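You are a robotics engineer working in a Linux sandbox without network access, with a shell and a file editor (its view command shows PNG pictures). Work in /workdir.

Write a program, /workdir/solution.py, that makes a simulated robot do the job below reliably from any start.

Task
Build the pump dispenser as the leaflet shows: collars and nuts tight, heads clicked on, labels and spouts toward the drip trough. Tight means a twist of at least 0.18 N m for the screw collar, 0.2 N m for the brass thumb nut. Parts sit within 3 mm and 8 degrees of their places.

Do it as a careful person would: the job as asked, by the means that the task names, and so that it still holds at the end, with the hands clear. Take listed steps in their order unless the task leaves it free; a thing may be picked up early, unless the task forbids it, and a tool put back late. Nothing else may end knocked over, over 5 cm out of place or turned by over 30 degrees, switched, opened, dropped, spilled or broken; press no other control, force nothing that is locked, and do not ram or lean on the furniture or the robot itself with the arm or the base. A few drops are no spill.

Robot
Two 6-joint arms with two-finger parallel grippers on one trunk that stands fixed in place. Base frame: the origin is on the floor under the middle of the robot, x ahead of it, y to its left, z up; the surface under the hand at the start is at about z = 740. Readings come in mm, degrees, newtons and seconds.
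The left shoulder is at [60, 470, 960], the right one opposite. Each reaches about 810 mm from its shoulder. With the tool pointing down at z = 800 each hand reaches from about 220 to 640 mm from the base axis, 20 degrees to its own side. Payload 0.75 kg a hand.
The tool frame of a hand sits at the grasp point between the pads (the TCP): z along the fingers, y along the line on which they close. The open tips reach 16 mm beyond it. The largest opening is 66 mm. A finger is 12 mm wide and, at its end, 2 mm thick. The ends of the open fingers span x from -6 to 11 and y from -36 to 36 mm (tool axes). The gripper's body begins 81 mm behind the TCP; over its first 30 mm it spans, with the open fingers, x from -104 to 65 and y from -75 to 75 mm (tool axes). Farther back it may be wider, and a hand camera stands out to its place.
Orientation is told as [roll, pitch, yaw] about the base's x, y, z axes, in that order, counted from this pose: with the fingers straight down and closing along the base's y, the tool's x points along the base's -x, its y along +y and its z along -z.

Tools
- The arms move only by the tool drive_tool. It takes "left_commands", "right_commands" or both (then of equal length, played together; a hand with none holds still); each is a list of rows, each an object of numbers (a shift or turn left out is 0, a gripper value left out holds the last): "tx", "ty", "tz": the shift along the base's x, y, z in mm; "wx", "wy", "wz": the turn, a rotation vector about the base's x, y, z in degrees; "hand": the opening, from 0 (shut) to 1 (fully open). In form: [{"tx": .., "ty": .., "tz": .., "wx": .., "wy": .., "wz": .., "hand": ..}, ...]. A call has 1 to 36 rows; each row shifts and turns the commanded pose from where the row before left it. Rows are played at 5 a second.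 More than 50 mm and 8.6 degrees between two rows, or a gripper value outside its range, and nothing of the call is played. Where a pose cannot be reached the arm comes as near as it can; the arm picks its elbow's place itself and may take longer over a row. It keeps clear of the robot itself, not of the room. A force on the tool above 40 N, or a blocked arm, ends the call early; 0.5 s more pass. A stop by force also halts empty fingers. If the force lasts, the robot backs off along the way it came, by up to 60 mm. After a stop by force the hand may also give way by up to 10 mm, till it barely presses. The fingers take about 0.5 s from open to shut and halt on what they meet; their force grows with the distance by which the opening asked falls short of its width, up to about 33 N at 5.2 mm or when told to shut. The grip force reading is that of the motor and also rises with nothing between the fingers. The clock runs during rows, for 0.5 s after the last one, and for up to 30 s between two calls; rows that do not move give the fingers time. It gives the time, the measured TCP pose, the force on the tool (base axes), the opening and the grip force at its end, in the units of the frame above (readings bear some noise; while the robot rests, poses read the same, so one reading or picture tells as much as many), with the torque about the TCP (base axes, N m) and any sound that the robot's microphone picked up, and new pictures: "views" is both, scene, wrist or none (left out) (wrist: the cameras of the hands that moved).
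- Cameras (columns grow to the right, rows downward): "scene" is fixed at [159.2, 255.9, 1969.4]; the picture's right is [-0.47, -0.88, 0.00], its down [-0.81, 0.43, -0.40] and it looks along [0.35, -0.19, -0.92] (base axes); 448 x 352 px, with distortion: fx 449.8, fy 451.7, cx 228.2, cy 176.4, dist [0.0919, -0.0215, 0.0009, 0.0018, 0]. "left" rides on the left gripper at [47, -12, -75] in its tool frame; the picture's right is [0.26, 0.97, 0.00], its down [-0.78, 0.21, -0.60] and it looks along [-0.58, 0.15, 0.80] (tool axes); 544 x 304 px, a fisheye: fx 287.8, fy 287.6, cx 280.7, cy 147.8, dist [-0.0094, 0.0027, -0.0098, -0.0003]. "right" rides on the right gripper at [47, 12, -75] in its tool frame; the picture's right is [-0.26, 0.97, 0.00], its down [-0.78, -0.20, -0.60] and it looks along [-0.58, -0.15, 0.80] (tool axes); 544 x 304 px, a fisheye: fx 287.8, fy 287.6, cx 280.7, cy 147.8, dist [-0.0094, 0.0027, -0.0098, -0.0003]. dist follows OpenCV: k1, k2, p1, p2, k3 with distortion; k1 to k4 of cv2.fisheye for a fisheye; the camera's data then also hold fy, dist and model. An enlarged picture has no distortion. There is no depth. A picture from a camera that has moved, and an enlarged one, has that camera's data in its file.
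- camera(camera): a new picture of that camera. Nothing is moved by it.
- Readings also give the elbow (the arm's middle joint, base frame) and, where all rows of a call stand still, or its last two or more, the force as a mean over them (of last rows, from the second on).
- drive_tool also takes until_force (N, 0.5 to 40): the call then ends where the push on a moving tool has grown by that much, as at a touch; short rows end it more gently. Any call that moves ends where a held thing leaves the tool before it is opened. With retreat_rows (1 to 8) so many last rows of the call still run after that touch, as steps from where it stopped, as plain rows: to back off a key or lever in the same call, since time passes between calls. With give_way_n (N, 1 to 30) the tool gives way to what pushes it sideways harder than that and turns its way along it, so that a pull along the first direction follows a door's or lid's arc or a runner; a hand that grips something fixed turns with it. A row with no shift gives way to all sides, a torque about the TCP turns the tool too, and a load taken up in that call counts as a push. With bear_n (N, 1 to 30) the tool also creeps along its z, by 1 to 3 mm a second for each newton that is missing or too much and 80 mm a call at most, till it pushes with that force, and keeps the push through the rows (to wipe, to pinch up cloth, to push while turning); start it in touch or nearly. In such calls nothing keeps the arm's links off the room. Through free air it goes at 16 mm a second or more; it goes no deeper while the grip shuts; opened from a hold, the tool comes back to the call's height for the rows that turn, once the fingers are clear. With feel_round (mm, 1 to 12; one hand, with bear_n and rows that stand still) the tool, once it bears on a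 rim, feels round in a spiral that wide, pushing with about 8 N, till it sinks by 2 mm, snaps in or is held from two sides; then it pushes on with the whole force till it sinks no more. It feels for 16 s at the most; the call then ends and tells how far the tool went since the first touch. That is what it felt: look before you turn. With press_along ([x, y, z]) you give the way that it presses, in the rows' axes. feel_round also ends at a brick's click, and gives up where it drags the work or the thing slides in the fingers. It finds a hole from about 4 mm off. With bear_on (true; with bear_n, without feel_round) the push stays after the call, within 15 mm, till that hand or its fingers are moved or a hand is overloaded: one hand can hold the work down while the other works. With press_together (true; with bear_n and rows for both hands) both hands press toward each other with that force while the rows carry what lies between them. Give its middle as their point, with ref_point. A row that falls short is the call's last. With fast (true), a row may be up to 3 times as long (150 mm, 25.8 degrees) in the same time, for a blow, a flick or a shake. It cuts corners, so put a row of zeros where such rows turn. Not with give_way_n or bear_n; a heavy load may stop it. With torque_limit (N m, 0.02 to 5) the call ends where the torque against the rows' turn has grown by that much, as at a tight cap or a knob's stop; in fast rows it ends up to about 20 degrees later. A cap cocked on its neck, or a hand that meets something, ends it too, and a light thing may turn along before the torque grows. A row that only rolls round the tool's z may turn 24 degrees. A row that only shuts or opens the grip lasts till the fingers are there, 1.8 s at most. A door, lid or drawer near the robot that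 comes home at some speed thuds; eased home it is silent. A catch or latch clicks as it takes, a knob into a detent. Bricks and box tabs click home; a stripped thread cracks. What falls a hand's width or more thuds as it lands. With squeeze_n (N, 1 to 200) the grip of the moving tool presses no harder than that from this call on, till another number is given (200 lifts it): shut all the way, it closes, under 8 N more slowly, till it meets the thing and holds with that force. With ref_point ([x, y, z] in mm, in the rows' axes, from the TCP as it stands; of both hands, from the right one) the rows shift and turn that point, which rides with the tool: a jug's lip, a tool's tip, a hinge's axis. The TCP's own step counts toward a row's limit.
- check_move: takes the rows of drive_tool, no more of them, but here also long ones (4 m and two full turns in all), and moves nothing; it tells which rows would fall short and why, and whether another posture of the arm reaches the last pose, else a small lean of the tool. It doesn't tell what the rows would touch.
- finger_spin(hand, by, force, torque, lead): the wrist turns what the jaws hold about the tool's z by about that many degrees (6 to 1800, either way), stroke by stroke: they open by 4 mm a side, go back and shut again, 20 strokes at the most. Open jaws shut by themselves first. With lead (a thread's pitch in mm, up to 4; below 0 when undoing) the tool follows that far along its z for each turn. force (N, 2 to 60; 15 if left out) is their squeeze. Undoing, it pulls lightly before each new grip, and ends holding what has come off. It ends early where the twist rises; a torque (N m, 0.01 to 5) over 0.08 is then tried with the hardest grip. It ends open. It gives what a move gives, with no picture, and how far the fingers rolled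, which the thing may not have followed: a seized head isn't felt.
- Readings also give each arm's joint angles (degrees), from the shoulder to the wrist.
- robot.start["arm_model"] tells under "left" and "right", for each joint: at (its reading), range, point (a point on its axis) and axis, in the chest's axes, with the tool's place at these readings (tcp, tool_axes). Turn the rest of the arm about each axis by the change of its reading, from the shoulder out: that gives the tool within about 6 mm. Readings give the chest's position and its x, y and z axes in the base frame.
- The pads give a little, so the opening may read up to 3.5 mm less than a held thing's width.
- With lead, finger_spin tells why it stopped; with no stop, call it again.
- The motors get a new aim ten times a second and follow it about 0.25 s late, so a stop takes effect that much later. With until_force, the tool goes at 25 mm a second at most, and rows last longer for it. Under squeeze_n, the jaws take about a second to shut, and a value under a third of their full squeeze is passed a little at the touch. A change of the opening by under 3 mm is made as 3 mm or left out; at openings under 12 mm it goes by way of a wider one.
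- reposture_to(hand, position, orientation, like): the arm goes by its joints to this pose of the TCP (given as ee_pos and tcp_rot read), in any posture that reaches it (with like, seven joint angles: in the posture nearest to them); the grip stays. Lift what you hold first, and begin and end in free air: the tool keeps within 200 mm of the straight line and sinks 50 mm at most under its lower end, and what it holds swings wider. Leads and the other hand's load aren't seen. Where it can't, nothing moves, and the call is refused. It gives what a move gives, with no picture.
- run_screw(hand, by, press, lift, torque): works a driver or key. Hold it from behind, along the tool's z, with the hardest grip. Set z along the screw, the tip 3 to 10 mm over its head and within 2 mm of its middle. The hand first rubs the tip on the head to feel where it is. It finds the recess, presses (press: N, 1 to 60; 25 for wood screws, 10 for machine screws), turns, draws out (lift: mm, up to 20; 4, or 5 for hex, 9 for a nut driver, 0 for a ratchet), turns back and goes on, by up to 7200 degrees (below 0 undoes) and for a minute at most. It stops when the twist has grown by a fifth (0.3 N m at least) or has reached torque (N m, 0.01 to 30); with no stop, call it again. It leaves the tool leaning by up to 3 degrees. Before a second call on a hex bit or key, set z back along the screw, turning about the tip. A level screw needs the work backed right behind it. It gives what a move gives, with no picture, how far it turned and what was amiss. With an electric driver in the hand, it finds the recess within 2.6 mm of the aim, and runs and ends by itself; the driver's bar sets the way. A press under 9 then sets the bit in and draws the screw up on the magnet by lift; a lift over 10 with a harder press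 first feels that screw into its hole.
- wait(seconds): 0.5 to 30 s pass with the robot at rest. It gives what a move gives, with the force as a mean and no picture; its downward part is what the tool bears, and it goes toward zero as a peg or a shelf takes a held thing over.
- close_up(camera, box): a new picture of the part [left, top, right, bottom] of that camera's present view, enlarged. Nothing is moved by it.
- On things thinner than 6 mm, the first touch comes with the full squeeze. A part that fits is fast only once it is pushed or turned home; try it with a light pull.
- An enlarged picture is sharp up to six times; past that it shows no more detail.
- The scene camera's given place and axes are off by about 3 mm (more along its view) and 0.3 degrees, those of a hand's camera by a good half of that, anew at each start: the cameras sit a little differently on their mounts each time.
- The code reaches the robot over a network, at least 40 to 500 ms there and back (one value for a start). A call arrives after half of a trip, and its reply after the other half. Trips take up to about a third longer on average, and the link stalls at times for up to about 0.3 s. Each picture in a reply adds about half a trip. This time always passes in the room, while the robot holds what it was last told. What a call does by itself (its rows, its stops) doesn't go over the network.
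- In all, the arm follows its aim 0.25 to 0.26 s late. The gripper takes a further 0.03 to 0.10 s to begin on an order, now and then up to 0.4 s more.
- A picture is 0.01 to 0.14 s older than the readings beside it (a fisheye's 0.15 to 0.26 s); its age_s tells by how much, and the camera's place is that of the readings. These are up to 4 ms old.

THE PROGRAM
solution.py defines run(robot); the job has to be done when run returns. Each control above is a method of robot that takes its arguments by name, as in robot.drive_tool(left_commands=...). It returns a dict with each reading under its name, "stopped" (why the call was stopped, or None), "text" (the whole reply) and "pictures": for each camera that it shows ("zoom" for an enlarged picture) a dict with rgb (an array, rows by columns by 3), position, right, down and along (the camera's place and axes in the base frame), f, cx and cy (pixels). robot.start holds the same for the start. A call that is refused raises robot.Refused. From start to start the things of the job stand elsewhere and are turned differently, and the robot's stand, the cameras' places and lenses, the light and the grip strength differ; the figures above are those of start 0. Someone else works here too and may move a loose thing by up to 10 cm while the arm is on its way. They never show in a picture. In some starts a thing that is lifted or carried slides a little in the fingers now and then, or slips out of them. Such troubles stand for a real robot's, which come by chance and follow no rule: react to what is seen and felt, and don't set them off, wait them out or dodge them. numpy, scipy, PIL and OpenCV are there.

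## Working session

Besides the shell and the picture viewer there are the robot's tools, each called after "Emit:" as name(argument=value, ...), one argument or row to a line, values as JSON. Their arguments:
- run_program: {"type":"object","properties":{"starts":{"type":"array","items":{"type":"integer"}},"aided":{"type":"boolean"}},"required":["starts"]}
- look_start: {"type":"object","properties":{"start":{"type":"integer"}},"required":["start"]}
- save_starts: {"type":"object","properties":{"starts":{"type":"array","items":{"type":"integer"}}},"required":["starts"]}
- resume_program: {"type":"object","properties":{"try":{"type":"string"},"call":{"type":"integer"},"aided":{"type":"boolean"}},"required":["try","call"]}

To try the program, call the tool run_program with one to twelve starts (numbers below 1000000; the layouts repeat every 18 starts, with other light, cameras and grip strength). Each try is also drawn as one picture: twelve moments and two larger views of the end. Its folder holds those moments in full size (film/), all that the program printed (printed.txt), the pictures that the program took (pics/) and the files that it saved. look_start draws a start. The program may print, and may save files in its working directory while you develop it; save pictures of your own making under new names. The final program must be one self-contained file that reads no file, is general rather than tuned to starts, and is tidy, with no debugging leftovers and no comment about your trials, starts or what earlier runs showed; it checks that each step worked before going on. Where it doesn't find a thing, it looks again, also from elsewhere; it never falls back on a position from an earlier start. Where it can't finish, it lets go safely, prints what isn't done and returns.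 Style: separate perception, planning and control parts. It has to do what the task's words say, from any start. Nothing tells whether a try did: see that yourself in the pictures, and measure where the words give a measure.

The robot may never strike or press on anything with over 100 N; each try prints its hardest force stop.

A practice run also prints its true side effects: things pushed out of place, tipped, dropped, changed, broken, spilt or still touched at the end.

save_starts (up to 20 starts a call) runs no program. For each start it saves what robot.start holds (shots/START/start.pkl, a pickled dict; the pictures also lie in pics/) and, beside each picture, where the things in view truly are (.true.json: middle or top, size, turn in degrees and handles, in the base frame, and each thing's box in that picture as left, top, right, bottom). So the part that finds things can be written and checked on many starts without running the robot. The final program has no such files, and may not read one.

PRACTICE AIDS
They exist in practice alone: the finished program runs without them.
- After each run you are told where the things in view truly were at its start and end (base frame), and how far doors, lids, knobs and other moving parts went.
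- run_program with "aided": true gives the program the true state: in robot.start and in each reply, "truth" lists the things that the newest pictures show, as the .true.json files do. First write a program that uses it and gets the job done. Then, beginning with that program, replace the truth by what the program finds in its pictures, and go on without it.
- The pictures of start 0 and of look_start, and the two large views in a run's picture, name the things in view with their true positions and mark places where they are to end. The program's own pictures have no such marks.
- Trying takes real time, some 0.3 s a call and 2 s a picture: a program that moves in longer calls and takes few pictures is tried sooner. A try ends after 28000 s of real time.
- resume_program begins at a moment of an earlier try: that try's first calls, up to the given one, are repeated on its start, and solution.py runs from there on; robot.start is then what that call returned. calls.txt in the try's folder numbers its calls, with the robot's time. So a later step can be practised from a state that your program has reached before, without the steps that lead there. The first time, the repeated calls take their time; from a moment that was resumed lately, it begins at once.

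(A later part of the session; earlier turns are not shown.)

```bash
cd /workdir && cat src/e_eyes.py src/g_arm.py
```

```text
# ======================================================================================
# Perception: tracking known things and finding new ones
# ======================================================================================

ON_TABLE = np.array([1.0, 1.0, 0.0, 0.0, 0.0, 1.0])      # the ways in which a standing thing can move
GOOD_MATCH = 0.5


class Sight:
    """One view of the world."""

    def __init__(self, world, view, camera):
        self.world, self.view, self.camera = world, view, camera
        self.quality, self.missed = {}, []
        hulls = []
        for hand in world.hands.values():
            if hand is camera.parent:
                hulls += [apply(hand.pose, hull) for hull in finger_hulls(hand.opening)]
            else:
                hulls += arm_hulls(hand.side, hand.true_joints, hand.opening)
        blank = view.rgb.max(axis=2) == 0 if camera is world.scene else False
        view.hidden = cv2.dilate(self.cover(hulls) | blank, np.ones((9, 9))) > 0

    def project(self, points):
        return self.view.project(apply(inverse(self.camera.pose), points))

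    def cover(self, hulls):
        return self.view.cover([apply(inverse(self.camera.pose), hull) for hull in hulls])

    def screens(self, *but):
        return [thing.body for thing in self.world.all() if thing not in but]

    def confirms(self, thing):
        """Whether a thing, or something that it bears, has matched well."""
        return any(quality > GOOD_MATCH for other, quality in self.quality.items() if thing in (other, other.root))

    def fit(self, things, slack=np.zeros(6)):
        """Matches things as one rigid group; None if too little of them is in view."""
        bodies, screens = [thing.body for thing in things], self.screens(*things)
        seen = outline(self.view, self.camera.pose, bodies, screens)
        if len(seen) < max(10, len(bodies[0][0].points) / 16 - 12) or seen.breadth < 2:
            return None
        pivot = seen.points.mean(0)
        covariance = self.world.doubt(things[0], self.camera, pivot) + np.diag(np.square(slack) + 0.05)
        return fit(self.view, self.camera.pose, bodies, screens, seen, pivot, covariance)

    def believe(self, frame, found, roughness=1.0):
        """Feeds a match to the filter, allowing for small errors of the models."""
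        ray = found.pivot - self.camera.position
        error = roughness * max(0.2, 0.4 * np.linalg.norm(ray) / self.view.focal[0])
        share = error / (np.linalg.norm(found.seen.points.std(0)) + 1)
        noise = np.diag([error ** 2] * 3 + [np.degrees(share) ** 2] * 3)
        noise[:3, :3] += np.outer(ray, ray) * share ** 2
        damping = np.linalg.inv(np.eye(6) + found.information @ noise)
        self.world.measure(frame, self.camera, found.pivot, damping @ found.information, damping @ found.pull)

    def track(self, *wanted):
        """Finds the camera's pose from all that stands in view, then the pose of each thing."""
        standing = [thing for thing in self.world.all() if not isinstance(thing.root, Hand)]
        standing.sort(key=lambda thing: np.linalg.norm(thing.position - self.camera.position))
        steady = [thing for thing in standing if self.steady(thing)]
        if steady and np.trace(self.world.doubt(steady[0], self.camera, steady[0].position)) > 6:
            found = self.fit(steady)
            if found and found.quality > 0.4 and len(found.seen) > 100:
                self.believe(steady[np.bincount(found.seen.owner).argmax()], found, roughness=4)
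        for thing in sorted(self.world.all(), key=lambda thing: -len(thing.kind.shape.points)):
            if thing in wanted or (thing in steady and self.is_landmark(thing)):
                self.follow(thing, thing in wanted)
        if any(map(self.confirms, self.quality)):
            for thing in self.missed:
                thing.lost = not self.confirms(thing)
        return self

    def calibrate(self):
        """Finds how a hand camera sits on its mount from its own fingers."""
        hand = self.camera.parent
        bare = copy.copy(self.view)
        bare.hidden = np.zeros_like(bare.hidden)
        found = refine(bare, self.camera.pose, [(finger_shape(hand.opening), hand.pose)], hand.position,
                       self.world.doubt(hand, self.camera, hand.position), reaches=(10, 6, 4, 3, 2))
        if found.quality > GOOD_MATCH:
            self.believe(hand, found)

    def steady(self, thing):
        return np.trace(self.world.doubt(thing, self.world.scene, thing.position)[:2, :2]) < 40

    def pixel_size(self, kind, position):
        return kind.shape.radius * self.view.focal[0] / np.linalg.norm(position - self.camera.position)

    def is_landmark(self, thing):
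        return self.pixel_size(thing.kind, thing.position) > 14 and thing.kind is not CRADLE

    def follow(self, thing, insist):
        found = self.fit([thing])
        if not found:
            return
        if insist and found.quality < 0.65 and not thing.fitted:
            slack = 5 * ON_TABLE if thing.parent is None else np.array([2, 2, 2, 4, 4, 4])
            wider = self.fit([thing], slack)
            if wider.quality > max(GOOD_MATCH, found.quality + 0.12):
                self.world.loosen(thing, slack, pose_of(wider.pivot))
                found = wider
        self.quality[thing] = found.quality
        if found.quality > GOOD_MATCH:
            self.believe(thing, found, roughness=4 if thing.kind is LEAFLET else 1)
        elif thing.parent is None and len(found.seen) > 50 and found.quality < 0.25:
            self.missed.append(thing)

    def printed(self, flask, face):
        """Whether there is print on the face that lies so many degrees round a flask; None if it isn't seen."""
        pose, eye = spun(flask.pose, face), self.camera.position
        y, z = np.meshgrid(np.arange(-14, 15), np.arange(-12, 13))
        points = apply(pose, np.dstack([0 * y, y, z]) + LABEL)
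        pixels, brush = self.project(points), np.ones((7, 7))
        seen = self.view.shows(pixels) & in_sight(eye, points.reshape(-1, 3), self.screens(flask)).reshape(y.shape)
        seen = cv2.erode(seen.astype(np.uint8), brush) > 0
        if seen.mean() < 0.6 or unit(apply(pose, LABEL) - eye) @ pose[:3, 0] < 0.3:
            return None
        ink = cv2.morphologyEx(self.view.sample(pixels)[..., 0], cv2.MORPH_BLACKHAT, brush)
        return bool(np.percentile(ink[seen], 90) > 2.5)

    def colours(self):
        """Each pixel's colour against the table's, as the kinds' colour bounds take it."""
        pixels = self.project(table_grid(15))
        smooth = np.log(cv2.blur(self.view.rgb, (3, 3)).astype(np.float32) + 10)
        table = self.view.pick(smooth, pixels[self.view.shows(pixels)])
        red, green, blue = np.moveaxis(smooth - (np.median(table, axis=0) if len(table) else 0), 2, 0)
        return np.dstack([green, red - green, blue - green])

    def unexplained(self, kind, near):
        """The patches of a kind's colour that belong to no known thing and are not far too large."""
        known = self.cover([apply(thing.pose, hull) for thing in self.world.all() for hull in thing.kind.shape.hulls])
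        mask = cv2.inRange(self.colours, *kind.colour)
        mask[self.view.hidden | (cv2.dilate(known, np.ones((7, 7))) > 0)] = 0
        radius = self.pixel_size(kind, near)
        _, patches, sizes, _ = cv2.connectedComponentsWithStats(mask)
        mask[sizes[patches, cv2.CC_STAT_AREA] > 12 * radius ** 2] = 0
        mask = cv2.morphologyEx(mask, cv2.MORPH_CLOSE, np.ones((1 + 2 * int(radius / 10),) * 2))
        return np.pad(mask[1:-1, 1:-1], 1) > 0

    def right_way_up(self, kind, pose):
        """Whether the shading on top of a collar or nut bears out the end on which a pose has it."""
        if not kind.flat or abs(pose[2, 2]) < 0.7:
            return True
        top = pose_of((*pose[:2, 3], apply(pose, kind.shape.skin)[:, 2].max()))
        rings = [hoops(0 * UP, UP, radius, 1)[0] @ turn(9 * radius * UP) for radius in np.linspace(*kind.flat, 12)]
        dim, bright = np.percentile(self.view.sample(self.project(apply(top, rings)))[..., 0], (15, 85))
        return (bright - dim < 0.16 * (bright + 5)) == (pose[2, 2] > 0)

    def detect(self, thing, rest, area):
        """The best (score, pose, match) of a thing that rests in the given way in an area."""
        kind, shape = thing.kind, thing.kind.shape
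        load = [other for other in self.world.things if other is thing or (other.root is thing and not other.lost)]
        mask = np.any([self.unexplained(part, (*np.mean(area, 0), TABLE_Z)) for part in {one.kind for one in load}], 0)
        core = apply(rest, shape.core)
        rest, core = shifted(rest, core.mean(0) * (-1, -1, 0)), core - core.mean(0) * (1, 1, 0)
        spots = self.world.on_floor(table_grid(8 if shape.radius > 70 else 4, area), thing)
        blurred = cv2.blur(mask.astype(np.float32), (15, 15))
        pixels = self.project(spots + core.mean(0))
        spots = spots[self.view.shows(pixels) & (self.view.pick(blurred, pixels) > 0.1)]
        period = kind.span if tilt_of(rest) < 45 or (tilt_of(rest) > 135 and not kind.span) else 360
        yaws = np.arange(-period / 2, period / 2 + 0.1, 6 if shape.radius > 70 else 10) + yaw_of(thing.pose)
        filled = np.array([self.view.pick(mask, self.project(spots[:, None] + core @ turn(yaw * UP).T)).mean(1)
                           for yaw in yaws])
        best = 0, None, None
        for attempt in range(8):
            if not filled.size or filled.max() < 0.2 or best[0] > (0.85 if attempt < 2 else kind.score):
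                break
            spot = spots[filled.max(0).argmax()]
            near = np.linalg.norm(spots - spot, axis=1) < 30
            variants = [np.r_[spots[near][row.argmax()] - spot, yaw * UP]
                        for yaw, row in zip(wrap(yaws), filled[:, near]) if row.max() > 0.85 * filled.max()]
            pose = shifted(rest, spot)
            corners = spot + core.mean(0) + corners_of([-np.ones(3), np.ones(3)]) * (shape.radius + 15)
            found = match(self.view.crop(self.project(corners), 10), self.camera.pose,
                          [(part.kind.shape, pose @ inverse(thing.pose) @ part.pose) for part in load], spot,
                          np.diag([400, 400, 0.01, 0.01, 0.01, 1e6]), max(10, shape.radius / 8) * np.eye(6)[:2],
                          variants, self.screens())
            pose = found.motion @ pose
            pixels = self.project(apply(pose, shape.core))
            score = found.quality * min(1, 5 * self.view.pick(mask, pixels).mean(), 1.5 * self.view.shows(pixels).mean())
            best = max(best, (score, pose, found), key=lambda item: item[0])
            filled[:, near] = 0
        return best

    def find(self, thing, area=TABLE_AREA, tumbled=False):
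        """Looks for a lost thing as it is laid out, or in any way that it may lie, and puts it back in the world."""
        kind = thing.kind
        finds = [self.detect(thing, rest, area) for rest in (kind.rests if tumbled else kind.rests[:1])]
        finds = [(score - tilt_of(pose) / 3000, pose, found) for score, pose, found in finds
                 if score > kind.score and (not tumbled or self.right_way_up(kind, pose))]
        if finds:
            self.quality[thing], pose, found = max(finds, key=lambda item: item[0])
            self.world.put(thing, None, pose, 30 * ON_TABLE + rocking(pose))
            found.pivot, found.pull = apply(found.motion, found.pivot), np.zeros(6)
            self.believe(thing, found)
            thing.fitted, thing.haunts = False, []
        return bool(finds)

    def recall(self, thing):
        """Looks for a lost thing where it has sat, or may have dropped in."""
        last = thing.parent, thing.local
        for parent, local in [last] + thing.haunts:
            if isinstance(parent, Thing) and parent.known:
                self.world.put(thing, parent, local, (1, 1, 2, 1.5, 1.5, 15 if thing.kind is HEAD else 2))
                self.follow(thing, False)
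                if self.quality.get(thing, 0) > GOOD_MATCH:
                    return True
        (thing.parent, thing.local), thing.lost = last, True
        return False


def rocking(pose):
    """The errors of a thing's height and tilt as it rests on the table."""
    return np.full(6, 0.15) if tilt_of(pose) < 45 else np.array([1, 1, 1, 3, 3, 3])


def stitched(views):
    """Joins enlarged pictures from one camera into a single view."""
    focal = np.median([view.focal[0] for view in views])
    low = np.min([-view.centre / view.focal for view in views], axis=0) * focal
    high = np.max([(view.size - view.centre) / view.focal for view in views], axis=0) * focal
    width, height = (high - low).astype(int)
    rgb = np.zeros((height, width, 3), np.uint8)
    for view in views:
        scale = focal / view.focal
        cv2.warpAffine(view.rgb, np.c_[np.diag(scale), -low - scale * view.centre], (width, height), rgb,
                       cv2.INTER_LINEAR, cv2.BORDER_TRANSPARENT)
    right, down, along, position = views[0].pose[:3].T
    return View(dict(rgb=rgb, right=right, down=down, along=along, position=position, f=focal, cx=-low[0], cy=-low[1]))


# ======================================================================================
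# Control: moving an arm
# ======================================================================================

TOUCH = np.zeros(3)


class Setback(Exception):
    """A step has not worked, but may be tried again."""


class Give:
    """Learns how far soft joints stay from their aims: by a bias, by sag under load, and by friction."""

    STIFFNESS = np.array([0.75, 4.6, 4.0, 0.18, 0.9, 0.18])     # N m for each degree

    def __init__(self):
        self.terms = np.c_[np.zeros(6), (0, 2.45, 1.8, 1, 1, 0), (0.35, 0.85, 0.45, 0.15, 0.22, 0.4)]
        self.covariance = np.tile(np.diag([0.1, 0.7, 0.2]) ** 2, (6, 1, 1))

    @staticmethod
    def causes(load, ways):
        return np.c_[np.ones(6), load, -ways]

    def expected(self, load, ways):
        return np.sum(self.terms * self.causes(load, ways), axis=1)

    def for_push(self, slopes, force):
        """How much farther the joints have to aim for the tool to push with a force."""
        return np.degrees(force @ slopes[:3]) / 1000 / self.STIFFNESS

    def unsettle(self, error):
        self.covariance[:, 0, 0] += np.square(error)

    def learn(self, load, ways, found):
        """Takes in what was found after a free move, for the joints that were driven."""
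        surprise = found - self.expected(load, ways)
        for joint in np.flatnonzero(ways):
            cause = self.causes(load, ways)[joint]
            shared = self.covariance[joint] @ cause
            gain = shared / (cause @ shared + (0.06, 0.12, 0.2, 0.05, 0.12, 0.08)[joint] ** 2)
            self.terms[joint] += gain * surprise[joint]
            self.covariance[joint] -= np.outer(gain, shared)


class Arm:
    REST = np.array([0.0, -10.0, 105.0, 0.0, 85.0, 0.0])
    IDLE = np.array([0.03, 0.04, 0.06, 0.08, 0.08, 0.15])   # joint moves that are not worth making
    ROW_KEYS = ("tx", "ty", "tz", "wx", "wy", "wz")

    def __init__(self, robot, world, side):
        self.robot, self.world, self.side, self.hand = robot, world, side, world.hands[side]
        self.give, self.heard = Give(), ""
        self.command, self.in_step = self.hand.reading, False

    def call(self, control, **arguments):
        try:
            reply = getattr(self.robot, control)(**arguments)
        except self.robot.Refused as refusal:
            raise Setback(f"the robot refused a move: {refusal}") from refusal
        self.world.read(reply)
        self.heard += str(reply.get("heard", ""))
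        return reply

    def aim_for(self, joints, ways=np.zeros(6), push=None):
        extra = 0 if push is None else self.give.for_push(jacobian(self.side, joints), push)
        return tool_pose(self.side, joints + extra - self.give.expected(gravity_load(self.side, joints), ways))

    def get_in_step(self):
        """Sets the commanded pose outright, which rows cannot do. The hand has to be in free air."""
        self.command, self.in_step = self.aim_for(self.hand.joints), True
        angles = Rotation.from_matrix(self.command[:3, :3] @ TOOL_DOWN).as_euler("xyz", degrees=True)
        self.call("reposture_to", hand=self.side, position=self.command[:3, 3].tolist(),
                  orientation=angles.tolist(), like=np.insert(self.hand.joints, 2, 0).tolist())

    def play(self, aims, opening=None, **options):
        """Drives the commanded pose through some aims, one row each where the limits allow it."""
        rows, grip = [], {} if opening is None else {"hand": min(opening / FULL_OPENING, 1.0)}
        for aim in aims:
            twist = twist_between(self.command, aim)
            count = 1 + int(max(np.linalg.norm(twist[:3]) / 49, np.linalg.norm(twist[3:]) / 25))
            if np.linalg.norm(twist[3:]) / count > 8.4:
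                options["fast"] = True
            rows += [dict(zip(self.ROW_KEYS, np.round(twist / count, 4).tolist()), **grip)] * count
            self.command = aim
        for first in range(0, len(rows), 36):
            reply = self.call("drive_tool", **{self.side + "_commands": rows[first:first + 36]}, **options)
            if reply["stopped"] or "out of reach" in reply["text"]:
                self.command, self.in_step = self.hand.reading, False
                self.hand.failures.append(self.hand.true_joints)
                self.check_load()
                raise Setback(f"the {self.side} arm stopped: {reply['stopped'] or 'out of reach'}")
        self.check_load()

    def check_load(self):
        thing = self.hand.held
        if thing and self.hand.opening < min(thing.handle.width / 3, 5):
            self.world.hand_over(thing, None)
            self.hand.held, thing.lost = None, True
            raise Setback(f"the {thing.kind.name} slipped out of the fingers")

    def follow(self, postures, pace=45.0, opening=None, push=None, **options):
        """Takes the joint readings through some postures at up to pace mm a row, easing out.

        A move that touches something gives the force to push with, even if that is zero.
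        """
        postures = np.vstack([self.hand.joints, postures])
        shifts = np.diff([tool_pose(self.side, joints)[:3, 3] for joints in postures], axis=0)
        turns = np.abs(np.diff(postures, axis=0)) * (5, 5, 4, 4, 4, 2)
        steps = np.maximum(np.linalg.norm(shifts, axis=1), turns.max(1))
        marks = np.r_[0, np.cumsum(steps + 1e-6)]
        stops, stride = [marks[-1]], 1.5
        while stops[0] > 1.5 * stride or stops[0] > pace / 2:
            stops.insert(0, stops[0] - min(stride, stops[0] / 1.5))
            stride = min(3 * stride, pace)
        aims, reached, ways = [], self.hand.joints, np.zeros(6)
        for stop in stops:
            joints = np.array([np.interp(stop, marks, column) for column in postures.T])
            change = joints - reached
            moving = (np.abs(change) > self.IDLE) | (change * ways > 0)
            ways = np.where(moving, np.sign(change), ways)
            if not aims:
                aims.append(self.aim_for(reached, 0.75 * ways))
            reached = np.where(moving, joints, reached)
            aims.append(self.aim_for(reached, ways, push))
        self.play(aims + aims[-1:], opening, **options)
        self.give.unsettle(0.02 + min(marks[-1] / 4000, 0.1))
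        if push is None and self.in_step:
            self.give.learn(self.hand.load, ways, self.hand.joints - joints_for(self.side, self.command))

    def line(self, start, end):
        """The joint readings along a straight way, as far as it lies within reach."""
        count = 2 + int(np.linalg.norm(twist_between(start, end)) / 10)
        poses = [blend(start, end, share) for share in np.linspace(0, 1, count)]
        return [self.hand.readings_for(pose if strain(self.hand, pose) < np.inf else within_reach(self.side, pose))
                for pose in poses]

    def go(self, goal, pace=25.0, opening=None, push=None):
        self.follow(self.line(self.hand.pose, goal)[1:], pace, opening, push)

    def travel(self, goal, opening=None):
        """Goes up, over whatever stands in between, and down to a goal."""
        height = travel_height(self.world, self.hand, goal)
        rise, sink = (self.line(pose, shifted(pose, max(height - pose[2, 3], 0) * UP)) for pose in (self.hand.pose, goal))
        if not self.in_step:
            self.follow(rise)
            self.get_in_step()
            rise = rise[-1:]
        over = np.linspace(rise[-1], sink[-1], 12)
        if opening is None or abs(opening - self.hand.opening) < 3:
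            self.follow([*rise, *over, *sink[::-1]])
        else:
            self.follow([*rise, *over])
            self.follow(sink[::-1], opening=opening)
        self.allow_for_slip()

    def allow_for_slip(self):
        if self.hand.held:
            self.world.loosen(self.hand.held, (1, 0.1, 1, 0.3, 2, 0.5), self.hand.pose @ pose_of(PAD))

    def bear_down(self, force=0.0):
        """Stays where it is and presses down with a force, letting go of all other strain."""
        self.follow([self.hand.joints], push=-force * UP)

    def rest(self, swing=0.0):
        joints = self.REST + swing * np.eye(6)[0]
        if np.abs(joints - self.hand.true_joints).max() > 8:
            self.travel(tool_pose(self.side, joints), None if self.hand.held else FULL_OPENING)

    def set_opening(self, opening, squeeze=200):
        self.play([self.command], opening, squeeze_n=squeeze)

    def sight(self):
        return Sight(self.world, View(self.robot.camera(camera=self.side)["pictures"][self.side]), self.hand.camera)

    def look(self, *wanted):
        return self.sight().track(*wanted)

    def align(self, goal, wanted, tolerance, tries=4):
        """Looks and corrects until the hand is at goal(), a pose that follows what is seen."""
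        swing = max(0.7, np.radians(self.hand.held.kind.shape.radius) if self.hand.held else 0)
        for attempt in range(tries):
            sight = self.look(*wanted)
            miss = twist_between(self.hand.pose, goal(), apply(self.hand.pose, PAD))
            if attempt == tries - 1 or np.linalg.norm(miss * (1, 1, 0.2, 1, 1, swing)) < tolerance:
                return sight
            self.go(goal())
```

```bash
cd /workdir && cat src/f_plan.py
```

```text
# ======================================================================================
# Planning
# ======================================================================================

BUILDER = "left"            # the arm that assembles
WRIST_REACH = 593.0         # from the shoulder, with the elbow still a little bent
JOINT_RANGE = np.array([(-165, -95, 28, -100, 14, -166), (165, 69.3, 165, 100, 120, 166)])
JOINT_MARGIN = np.array([10, 2, 6, 40, 10, 40])
TRUNK_FRONT, TRUNK_TOP = 178.0, 830.0     # the gripper has to stay before the trunk, or the TCP above it
GRIPPER = np.array([(0, 0, 0), *itertools.product((-38, 53), (-75, 75), (-90,))], float)
PAD = np.array([0.0, 0.0, 11.0])        # the middle of the grip in the tool frame
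FINGERTIP = np.array([3.8, 0.0, 11.0])  # the middle of the pads, which lies a little off the wrist's axis
WRIST_TURN = 160.0          # how far the last joint is wound either way for screwing
OFF_CENTRE_PULL = 40.0      # a longer pull in an outer pocket would swing the stand round
NO_POINTS = np.zeros((0, 3))
AZIMUTHS = np.arange(0, 360, 15)


@dataclass(eq=False)
class Place:
    """Where a part belongs."""
    kind: Kind
    stand: Thing
    offset: tuple           # from the part that it sits on, or else from the stand
    rims: tuple             # the heights above its seat at which it may catch on its way down
    base: "Place" = None
    proud: float = 0.0      # the height at which it rests until it is screwed or pressed home
    thing: Thing = None     # the part, once it has been put there
    wound: float = 0.0      # degrees that it has been screwed down
    fast: bool = False      # it was felt to be tight, or heard to snap
    done: bool = False      # it was seen to sit right

    @property
    def host(self):
        return self.base.thing if self.base else self.stand

    @property
    def pose(self):
        return pose_of(apply(self.host.pose, self.offset), self.stand.pose[:3, :3])

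    def miss(self, thing):
        """The twist from the place to a thing, leaving out the turns that make no difference."""
        yaw = yaw_of(thing.pose) - yaw_of(self.pose)
        allowed = yaw - wrap(yaw, self.kind.span) if self.kind.span else yaw
        return twist_between(spun(self.pose, allowed), thing.pose)

    def bears(self, thing):
        miss = self.miss(thing)
        return np.linalg.norm(miss[:2]) < 15 and miss[2] > -8

    def holds(self, thing):
        """Whether a thing has got past the rims."""
        miss = self.miss(thing)
        return np.linalg.norm(miss[:2]) < 4 and miss[2] < self.rims[-1] - 2 and tilt_of(thing.pose) < 10

    def seats(self, thing):
        miss = self.miss(thing)
        return np.linalg.norm(miss[:3]) < 2.8 and np.linalg.norm(miss[3:]) < 6


def leaflet_places(stand):
    """All places in the order of the leaflet's steps."""
    trough = [Place(TROUGH, stand, (SEAT_X, 0, PLATE_TOP), (RAIL_TOP - PLATE_TOP,))]
    flasks = [Place(kind, stand, (ROW_X, y, PLATE_TOP), (POCKET_TOP - PLATE_TOP,))
              for kind, y in zip(FLASKS, POCKET_YS)]
    tubes = [Place(TUBE, stand, (0, 0, NECK_TOP + 1), (TUBE_LENGTH, 25), flask) for flask in flasks]
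    collars = [Place(COLLAR, stand, (0, 0, 94.5), (52, 14), flask, 7.5) for flask in flasks]
    bar = [Place(BAR, stand, (ROW_X, 0, POST_TOP), (34, STUD_TOP - POST_TOP))]
    nuts = [Place(NUT, stand, (ROW_X, y, POST_TOP + BAR_THICKNESS), (14,), proud=6) for y in POST_YS]
    heads = [Place(HEAD, stand, (0, 0, STEM_TOP - 9.5), (11.0,), tube, 6) for tube in tubes]
    return trough + flasks + tubes + collars + bar + nuts + heads


def free_sleeve(world, rack):
    """The place in the rack that is farthest from any tube."""
    sleeves = [Place(TUBE, rack, (0, y, SLEEVE_TOP), (TUBE_LENGTH, 25)) for y in SLEEVE_YS]
    tubes = np.array([tube.position for tube in world.all(TUBE)])
    return max(sleeves, key=lambda sleeve: np.linalg.norm(tubes - sleeve.pose[:3, 3], axis=1).min())


def next_aim(misses):
    """The likeliest offset of a hole from where it is seen, after a part has missed it at some offsets."""
    spots = table_grid(0.25, [(-4, -4), (3, 3)])[:, :2]
    chance = np.exp(-np.linalg.norm(spots, axis=1) / 0.7)
    for miss in misses:
        chance *= 1 - 0.9 * np.exp(-np.sum((spots - miss) ** 2, axis=1))
    return spots[chance.argmax()]


def obstacles(world, *but):
    return np.vstack([NO_POINTS] + [thing.skin for thing in world.all() if thing not in but])


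def reach_to(side, points):
    return np.linalg.norm((points - shoulder(side))[..., :2], axis=-1)


def tool_rotation(azimuth, pitch=0.0, roll=0.0):
    """The hand camera looks toward the azimuth, and with a pitch the fingers point that way too."""
    return turn(azimuth * UP) @ turn((0, -pitch, 0)) @ turn((roll, 0, 0)) @ TOOL_DOWN


def within_reach(side, tool):
    """The tool pose, drawn toward the shoulder at the same height if it is too far off."""
    wrist = apply(tool, -HAND_LENGTH * UP) - shoulder(side)
    excess = np.linalg.norm(wrist[:2]) - np.sqrt(WRIST_REACH ** 2 - wrist[2] ** 2)
    return shifted(tool, -max(excess, 0) * unit(wrist * (1, 1, 0)))


def lowest(tool, opening):
    return apply(tool, np.vstack(hand_hulls(opening)))[:, 2].min()


def above_table(tool, opening):
    return shifted(tool, max(TABLE_Z + 0.7 - lowest(tool, opening), 0) * UP)


def resting(kind, pose):
    """The pose, raised or lowered until a thing just touches the table."""
    return shifted(pose, (TABLE_Z - apply(pose, kind.shape.skin)[:, 2].min()) * UP)


def roll_of(tool):
    """By how much the line between the pads slopes."""
    return np.degrees(np.arcsin(np.clip(tool[2, 1], -1, 1)))


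def levelled(tool):
    """The tool pose, rolled back until neither finger hangs much lower than the other."""
    excess = roll_of(tool) - np.clip(roll_of(tool), -10, 10)
    return twist_about(apply(tool, PAD), np.r_[0, 0, 0, excess * unit(np.cross(UP, tool[:3, 1]))]) @ tool


def grasp_width(handle, tool):
    """The opening just before the fingers shut; with a roll it is less, to keep the lower finger up."""
    return max(handle.approach - abs(roll_of(tool)) / 2.5, handle.width + 7)


def way_out(tool, thing):
    """How far the tool has to back off along the fingers until they are above a thing."""
    return (thing.skin[:, 2].max() - apply(tool, (4, 0, TIP_Z))[2]) / max(-tool[2, 2], 0.6)


def clearance(tool, opening, points):
    return hand_distance(apply(inverse(tool), points), opening)


def nearby(points, centre, radius=270):
    return points[np.linalg.norm(points - centre, axis=1) < radius]


def strain(hand, tool):
    """A cost that grows toward the ends of the joints' ranges and is infinite past them."""
    joints = joints_for(hand.side, tool)
    readings = joints - (hand.true_joints - hand.joints)
    margins = np.minimum(np.minimum(joints, readings) - JOINT_RANGE[0], JOINT_RANGE[1] - readings)
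    if margins.min() <= 0 or reach_to(hand.side, tool[:3, 3]) < 170:
        return np.inf
    as_read = tool_pose(hand.side, readings) if tool[0, 3] < TRUNK_FRONT + 140 else tool
    from_trunk = max(apply(as_read, GRIPPER)[:, 0].min() - TRUNK_FRONT, as_read[2, 3] - TRUNK_TOP)
    if from_trunk <= 0:
        return np.inf
    bad_luck = sum(np.abs(joints - posture).max() < 10 for posture in hand.failures)
    return np.exp(-margins / JOINT_MARGIN).sum() + 2 * np.exp(-from_trunk / 10) + min(bad_luck, 1.5)


def effort(hand, tool, opening, rise, points):
    """The cost of working at a tool pose among obstacle points, and of rising from there."""
    cost = strain(hand, tool)
    if cost < np.inf:
        cost = max(cost, strain(hand, shifted(tool, rise * UP)))
    if cost < np.inf:
        gap = clearance(tool, opening, points)
        cost += 4 * np.exp(-gap / 6) if gap > -3 else np.inf
    return cost


def travel_height(world, hand, goal):
    """A height of the TCP at which the hand and its load pass over all that is near their way."""
    ends = [joints_for(hand.side, pose) for pose in (hand.pose, goal)]
    poses = [tool_pose(hand.side, joints) for joints in np.linspace(*ends, 7)]
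    body = np.vstack(hand_hulls(hand.opening) + ([apply(hand.held.local, hand.held.kind.shape.skin)] if hand.held else []))
    hang = max(-(body @ pose[2, :3]).min() for pose in poses)
    points = obstacles(world, hand.held, *world.all(LEAFLET))
    near = np.any([np.linalg.norm(points[:, :2] - pose[:2, 3], axis=1) < 170 for pose in poses], axis=0)
    return points[near, 2].max(initial=TABLE_Z) + hang + 25


def viewpoint(hand, point, azimuth, distance, slant):
    """The tool pose from which the hand camera sees a point between the open fingers."""
    rotation = tool_rotation(azimuth, slant - 24)
    return pose_of(point - rotation @ (hand.camera.local[:3, 3] + distance * turn((0, -24, 0)) @ UP), rotation)


def plan_look(hands, point, azimuth=None):
    """A (hand, tool pose) to look at a point: from above, or closely along an azimuth."""
    from_above = itertools.product((320, 380, 440), (0,), (25, 35, 45, 55, 65))
    from_aside = itertools.product((245, 290), (0, 25, -25, 50, -50), (35, 45, 55))
    for (distance, slew, slant), hand in itertools.product(from_above if azimuth is None else from_aside, hands):
        along = heading(point - shoulder(hand.side)) if azimuth is None else azimuth
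        tool = viewpoint(hand, point, along + slew, distance, slant)
        if strain(hand, tool) < 2 and lowest(tool, FULL_OPENING) > TABLE_Z + 180:
            return hand, tool
    return None


@dataclass
class Carry:
    """A way for a hand to take a thing to a goal."""
    cost: float
    hand: Hand
    thing: Thing
    handle: Handle = None
    grip: np.ndarray = None     # the tool's pose in the thing's frame


def grip_pose(handle, pad, azimuth, pitch, roll):
    """With a roll, the fingers go deeper, so that the upper one still gets hold of its edge."""
    rotation = tool_rotation(azimuth, pitch, roll)
    deeper = max(handle.width / 2 * np.sin(np.radians(abs(roll))) - 4, 0)
    return pose_of(handle.point - rotation @ (pad - deeper * UP), rotation)


def leans(kind, fitting):
    """The (cost, handle, pitch, roll) to try, cheapest first. To fit a tube, the camera has to see its end."""
    handle, pitches = kind.handles[0], (0, 12, -12, 24, -24, 36, 46)
    if fitting:
        pitches = (0, -10, -20, -28, -36, -44) if kind is TUBE else (0,)
    options = [(abs(pitch) / 25, handle, pitch, 0) for pitch in pitches]
    if kind is not TUBE:
        options.append((2, replace(handle, approach=handle.width + 7), 0, 0))
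    if kind.span == 180 and not fitting:
        options += [((abs(pitch) + 2 * abs(roll)) / 25, handle, pitch, roll)
                    for roll in (10, -10, 18, -18, 25, -25) for pitch in pitches if abs(roll) < 25 or not pitch]
        options += [(2.5 + abs(roll) / 12, rim, 0, roll) for rim in kind.handles[1:]
                    for roll in (25, -25, 30, -30, 36, -36, 42, -42)]
    return sorted(options, key=lambda option: option[0])


def spins(kind):
    """The turns about a thing's axis that make no difference."""
    return np.arange(0, 360, kind.span or 15)


def put_effort(hand, handle, tool, rise, points):
    return effort(hand, above_table(levelled(tool), handle.release), handle.release, rise, points)


def plan_carry(world, hand, thing, goal=None, rise=30, fitting=False, start=None):
    """The easiest grip that suits both where a thing is and where it has to go, if that is known."""
    kind, start = thing.kind, thing.pose if start is None else start
    others = obstacles(world, thing, *(world.all(CRADLE) if kind is BAR else ()))
    at_start, at_goal = (NO_POINTS if pose is None else nearby(others, pose[:3, 3]) for pose in (start, goal))
    pad, azimuths = PAD if fitting else FINGERTIP, AZIMUTHS
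    if kind.span == 180:
        azimuths = (90, 270)
    elif kind is HEAD:
        azimuths = AZIMUTHS[np.abs(wrap(AZIMUTHS, 180)) <= 30]

    @functools.cache
    def put_cost(handle, *angles):
        return 0 if goal is None else put_effort(hand, handle, goal @ grip_pose(handle, pad, *angles), rise, at_goal)

    best = Carry(np.inf, hand, thing)
    for (lean_cost, handle, pitch, roll), azimuth in itertools.product(leans(kind, fitting), azimuths):
        if lean_cost > best.cost:
            break
        grip = grip_pose(handle, pad, azimuth, pitch, roll)
        opening = grasp_width(handle, start @ grip)
        cost = lean_cost + effort(hand, start @ grip, opening, kind.lift, at_start)
        if cost < best.cost and lowest(start @ grip, opening) > TABLE_Z - 2:
            cost += min(put_cost(handle, (azimuth + spin) % 360, pitch, roll) for spin in spins(kind))
            best = min(best, Carry(cost, hand, thing, handle, grip), key=lambda option: option.cost)
    return best


def easiest_goal(world, hand, goal, rise):
    """The goal for a held thing, spun so that the hand gets there most easily; None if it cannot."""
    thing = hand.held
    points = nearby(obstacles(world, thing), goal[:3, 3])
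    costs = {spin: put_effort(hand, thing.handle, spun(goal, spin) @ inverse(thing.local), rise, points)
             for spin in (spins(thing.kind) if tilt_of(goal) < 5 else [0])}
    spin = min(costs, key=costs.get)
    return spun(goal, spin) if costs[spin] < np.inf else None


def gaps_to(points):
    """A function that tells how far spots on the table are from the nearest of some points."""
    cell, origin = 4, TABLE_AREA[0] - 200
    size = ((TABLE_AREA[1] + 200 - origin) / cell).astype(int)

    def cells(spots):
        return tuple(np.moveaxis(np.clip((spots[..., :2] - origin) / cell, 0, size - 1).astype(int), -1, 0))

    free = np.ones(size, np.uint8)
    free[cells(points)] = 0
    gaps = cell * cv2.distanceTransform(free, cv2.DIST_L2, 5)
    return lambda spots: gaps[cells(spots)]


def free_spots(world, hand, thing, keep_clear=NO_POINTS, builder_reach=565):
    """Yields poses on the table with room about them that both that hand and the builder reach."""
    points = np.vstack([obstacles(world, thing), keep_clear])
    gaps, tall_gaps = gaps_to(points), gaps_to(points[points[:, 2] > TABLE_Z + 70])
    spots = table_grid(10)
    to_builder, to_hand = reach_to(BUILDER, spots), reach_to(hand.side, spots)
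    spot_cost = (np.maximum(110 - tall_gaps(spots), 0) / 25 + np.linalg.norm(spots - thing.position, axis=1) / 500
                 + np.maximum(to_builder - 535, 0) / 30 + np.maximum(to_hand - 560, 0) / 50
                 + np.maximum(TABLE_AREA[0, 0] + 100 - spots[:, 0], 0) / 12)
    reached = (to_builder > 285) & (to_builder < builder_reach) & (to_hand < 670)
    spots, spot_cost = spots[reached], spot_cost[reached]
    turns = np.arange(-thing.kind.span / 2, thing.kind.span / 2, 15) if thing.kind.span else np.zeros(1)
    rim = thing.kind.shape.skin[::max(1, len(thing.kind.shape.skin) // 80)]
    costs = []
    for angle in turns:
        footprints = spots[:, None] + rim @ turn((yaw_of(thing.pose) + angle) * UP).T
        gap = gaps(footprints).min(1)
        rim_gap = np.minimum(footprints[..., :2] - TABLE_AREA[0], TABLE_AREA[1] - footprints[..., :2]).min((1, 2))
        cost = spot_cost + np.maximum(40 - gap, 0) / 8 + abs(angle) / 180
        costs.append(np.where((rim_gap > 15) & (gap > 12), cost, np.inf))
    costs = np.array(costs)
    while costs.min() < np.inf:
        row, column = np.unravel_index(costs.argmin(), costs.shape)
        yield upright(*spots[column], yaw_of(thing.pose) + turns[row])
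        costs[np.ix_(np.abs(turns - turns[row]) < 25, np.linalg.norm(spots - spots[column], axis=1) < 35)] = np.inf


def plan_righting(world, thing, keep_clear):
    """A (carry, goal) that tips a fallen part a quarter turn toward upright, or lays it where that can be done.

    The hand leans to the side that is to go up as it takes the part, and the other way as it puts it down.
    """
    kind, handle, points = thing.kind, thing.kind.handles[-1], obstacles(world, thing)
    sides, swings = [heading(thing.pose[:3, 2])], [(51, -38), (-38, 51)]
    if tilt_of(thing.pose) > 135:
        sides = [heading(-thing.pose[:3, 0])] if kind is HEAD else AZIMUTHS
    elif kind in (HEAD, TUBE):
        swings = [(-24, 52)] if kind is HEAD else []

    def cost_at(hand, tool):
        return effort(hand, tool, handle.approach, 30, nearby(points, tool[:3, 3]))

    def tool_at(point, azimuth, pitch):
        rotation = tool_rotation(azimuth, pitch)
        return above_table(pose_of(point - rotation @ FINGERTIP, rotation), handle.approach)

    plans, point = [], apply(thing.pose, handle.point)
    for hand in world.hands.values():
        spots = [spot[:3, 3] for spot in itertools.islice(free_spots(world, hand, thing, keep_clear, 1000), 8)]
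        for before, after in swings + [(0, 0)]:
            tool = min((tool_at(point, side + 180 * (before > 0), before) for side in sides),
                       key=lambda tool: cost_at(hand, tool))
            grip, pick_cost = inverse(thing.pose) @ tool, cost_at(hand, tool) + 8 * (before == after)
            for spot, slew in itertools.product(spots if pick_cost < np.inf else (), (60, 100, -60, -100)):
                azimuth = heading(spot - shoulder(hand.side)) + slew
                goal = resting(kind, pose_of(spot, tool_rotation(azimuth, after) @ grip[:3, :3].T))
                goal = shifted(goal, (spot - apply(goal, kind.shape.middle)) * (1, 1, 0))
                put = above_table(goal @ grip, handle.release)
                onward = min(cost_at(hand, tool_at(apply(put, FINGERTIP), azimuth, after or -38)), 4)
                cost = pick_cost + cost_at(hand, put) + onward + reach_to(BUILDER, spot) / 300
                plans.append((Carry(cost, hand, thing, handle, grip), goal))
    return min((plan for plan in plans if plan[0].cost < np.inf), key=lambda plan: plan[0].cost, default=None)


def plan_shift(world, thing, keep_clear=NO_POINTS):
    """A (carry, spot) that brings a thing to where the builder can take it: from straight above, if possible."""
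    if tilt_of(thing.pose) > 45:
        return plan_righting(world, thing, keep_clear)
    plans = []
    for hand in world.hands.values():
        if plan_carry(world, hand, thing).cost == np.inf:
            continue
        options = ((spot, reach < 600) for reach in (565, 650)
                   for spot in itertools.islice(free_spots(world, hand, thing, keep_clear, reach), 12))
        for spot, near in options:
            if plan_carry(world, world.hands[BUILDER], thing, fitting=near, start=spot).cost < 2.2:
                carry = plan_carry(world, hand, thing, spot)
                if carry.cost < np.inf:
                    carry.cost += 0 if near else 5
                    plans.append((carry, spot))
                    break
    return min(plans, key=lambda plan: plan[0].cost, default=None)


def beyond_reach(stand_pose):
    """By how much the farthest place on the stand is too far for the builder's upright tool."""
    posts, pockets = (reach_to(BUILDER, apply(stand_pose, [(ROW_X, y, 0) for y in ys])) for ys in (POST_YS, POCKET_YS))
    return max(posts.max() - 556, pockets.max() - 536)


def swept(points, shift):
    return np.vstack([points + step for step in np.linspace(0, shift, 2 + int(np.linalg.norm(shift) / 20))])


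def stand_route(world, stand):
    """One or two straight moves that bring the stand into reach past the fewest things."""
    others = [(thing.loose, thing.skin) for thing in world.all() if thing is not stand and thing.parent is None]
    plate = stand.skin[stand.skin[:, 2] < TABLE_Z + 2]

    def cost_of(start, shift):
        gaps = gaps_to(swept(plate + start + 15 * unit(shift), shift - 15 * unit(shift)))
        crowding = sum(np.clip((45 - gaps(skin).min()) / 15, 0, 1 if loose else 3) ** 4 for loose, skin in others)
        return 1 + np.linalg.norm(shift) / 100 + crowding

    options = []
    for pull in (0, 60, 120, 180):
        first = np.array([-pull, 0.0, 0.0])
        first_cost = cost_of(0, first) if pull else 0
        for direction in (turn(angle * UP)[:, 0] for angle in range(90, 200, 6)):
            ends = (first + length * direction for length in range(20, 420, 10))
            end = next((end for end in ends if beyond_reach(shifted(stand.pose, end)) < -18), None)
            if end is not None and (plate + end)[:, 0].min() > TABLE_AREA[0, 0] + 30:
                hindrance = max(600 - reach_to("right", plate + end).min(), 0) / 40
                legs = [first, end - first] if pull else [end]
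                options.append((first_cost + cost_of(first, end - first) + hindrance, legs))
    return min(options, key=lambda option: option[0], default=(None, []))[1]


@dataclass
class Drag:
    """A pull on the stand by shut fingers in one of its pockets."""
    cost: float
    hand: Hand
    hook: np.ndarray        # the tool's pose in the stand's frame
    shift: np.ndarray


def plan_drag(world, stand, shift):
    points = obstacles(world, *[thing for thing in world.all() if thing.loose])
    best = None
    flasks = np.vstack([NO_POINTS] + [flask.position for flask in world.all(*FLASKS)])
    empty = [y for y in POCKET_YS if not len(nearby(flasks, apply(stand.pose, (ROW_X, y, 0)), 50))]
    for hand, y, slew, pitch in itertools.product(world.hands.values(), empty, range(-45, 46, 15), range(0, 49, 8)):
        tips = apply(stand.pose, (ROW_X, y, POCKET_TOP - 24 + pitch / 4))
        azimuth = heading(tips - shoulder(hand.side)) + slew
        rotation = tool_rotation(azimuth, pitch)
        tool = pose_of(tips + pitch / 4 * turn(azimuth * UP)[:, 0] - rotation @ (4, 0, TIP_Z), rotation)
        shares = np.multiply((1, 0.6, 0.3), min(OFF_CENTRE_PULL / np.linalg.norm(shift), 1) if y else 1)
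        share = next((share for share in shares if strain(hand, shifted(tool, share * shift)) < 2), 0)
        if share:
            moment = np.cross(tips - apply(stand.pose, (5, 0, 0)), unit(shift))[2]
            cost = (effort(hand, tool, 0, 40, nearby(points, tips)) + 4 * (1 - share) + abs(moment) / 50 + pitch / 16
                    + abs(wrap(azimuth + 180 - heading(shift))) / 50)
            if cost < (best.cost if best else np.inf):
                best = Drag(cost, hand, inverse(stand.pose) @ tool, share * shift)
    return best


def drag_room(stand, drag, legs):
    """Points in the space that the stand and the low parts of the dragging hand pass through."""
    hand = apply(stand.pose @ drag.hook, np.vstack(hand_hulls(0)))
    return (np.vstack([swept(stand.skin + start, leg) for start, leg in zip([0, *legs], legs)]),
            swept(hand[hand[:, 2] < TABLE_Z + 130], drag.shift))


def in_the_way(world, stand, stand_room, hand_room):
    """The loose things that a drag would run into, the tall ones first."""
    now, later, to_hand = gaps_to(stand.skin), gaps_to(stand_room), gaps_to(hand_room)
    things = [thing for thing in world.all() if thing.loose
              and (later(thing.skin).min() < min(22, now(thing.skin).min() - 5)
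                   or thing.kind in FLASKS and to_hand(thing.skin).min() < 25)]
    return sorted(things, key=lambda thing: -thing.handle.point[2])
```

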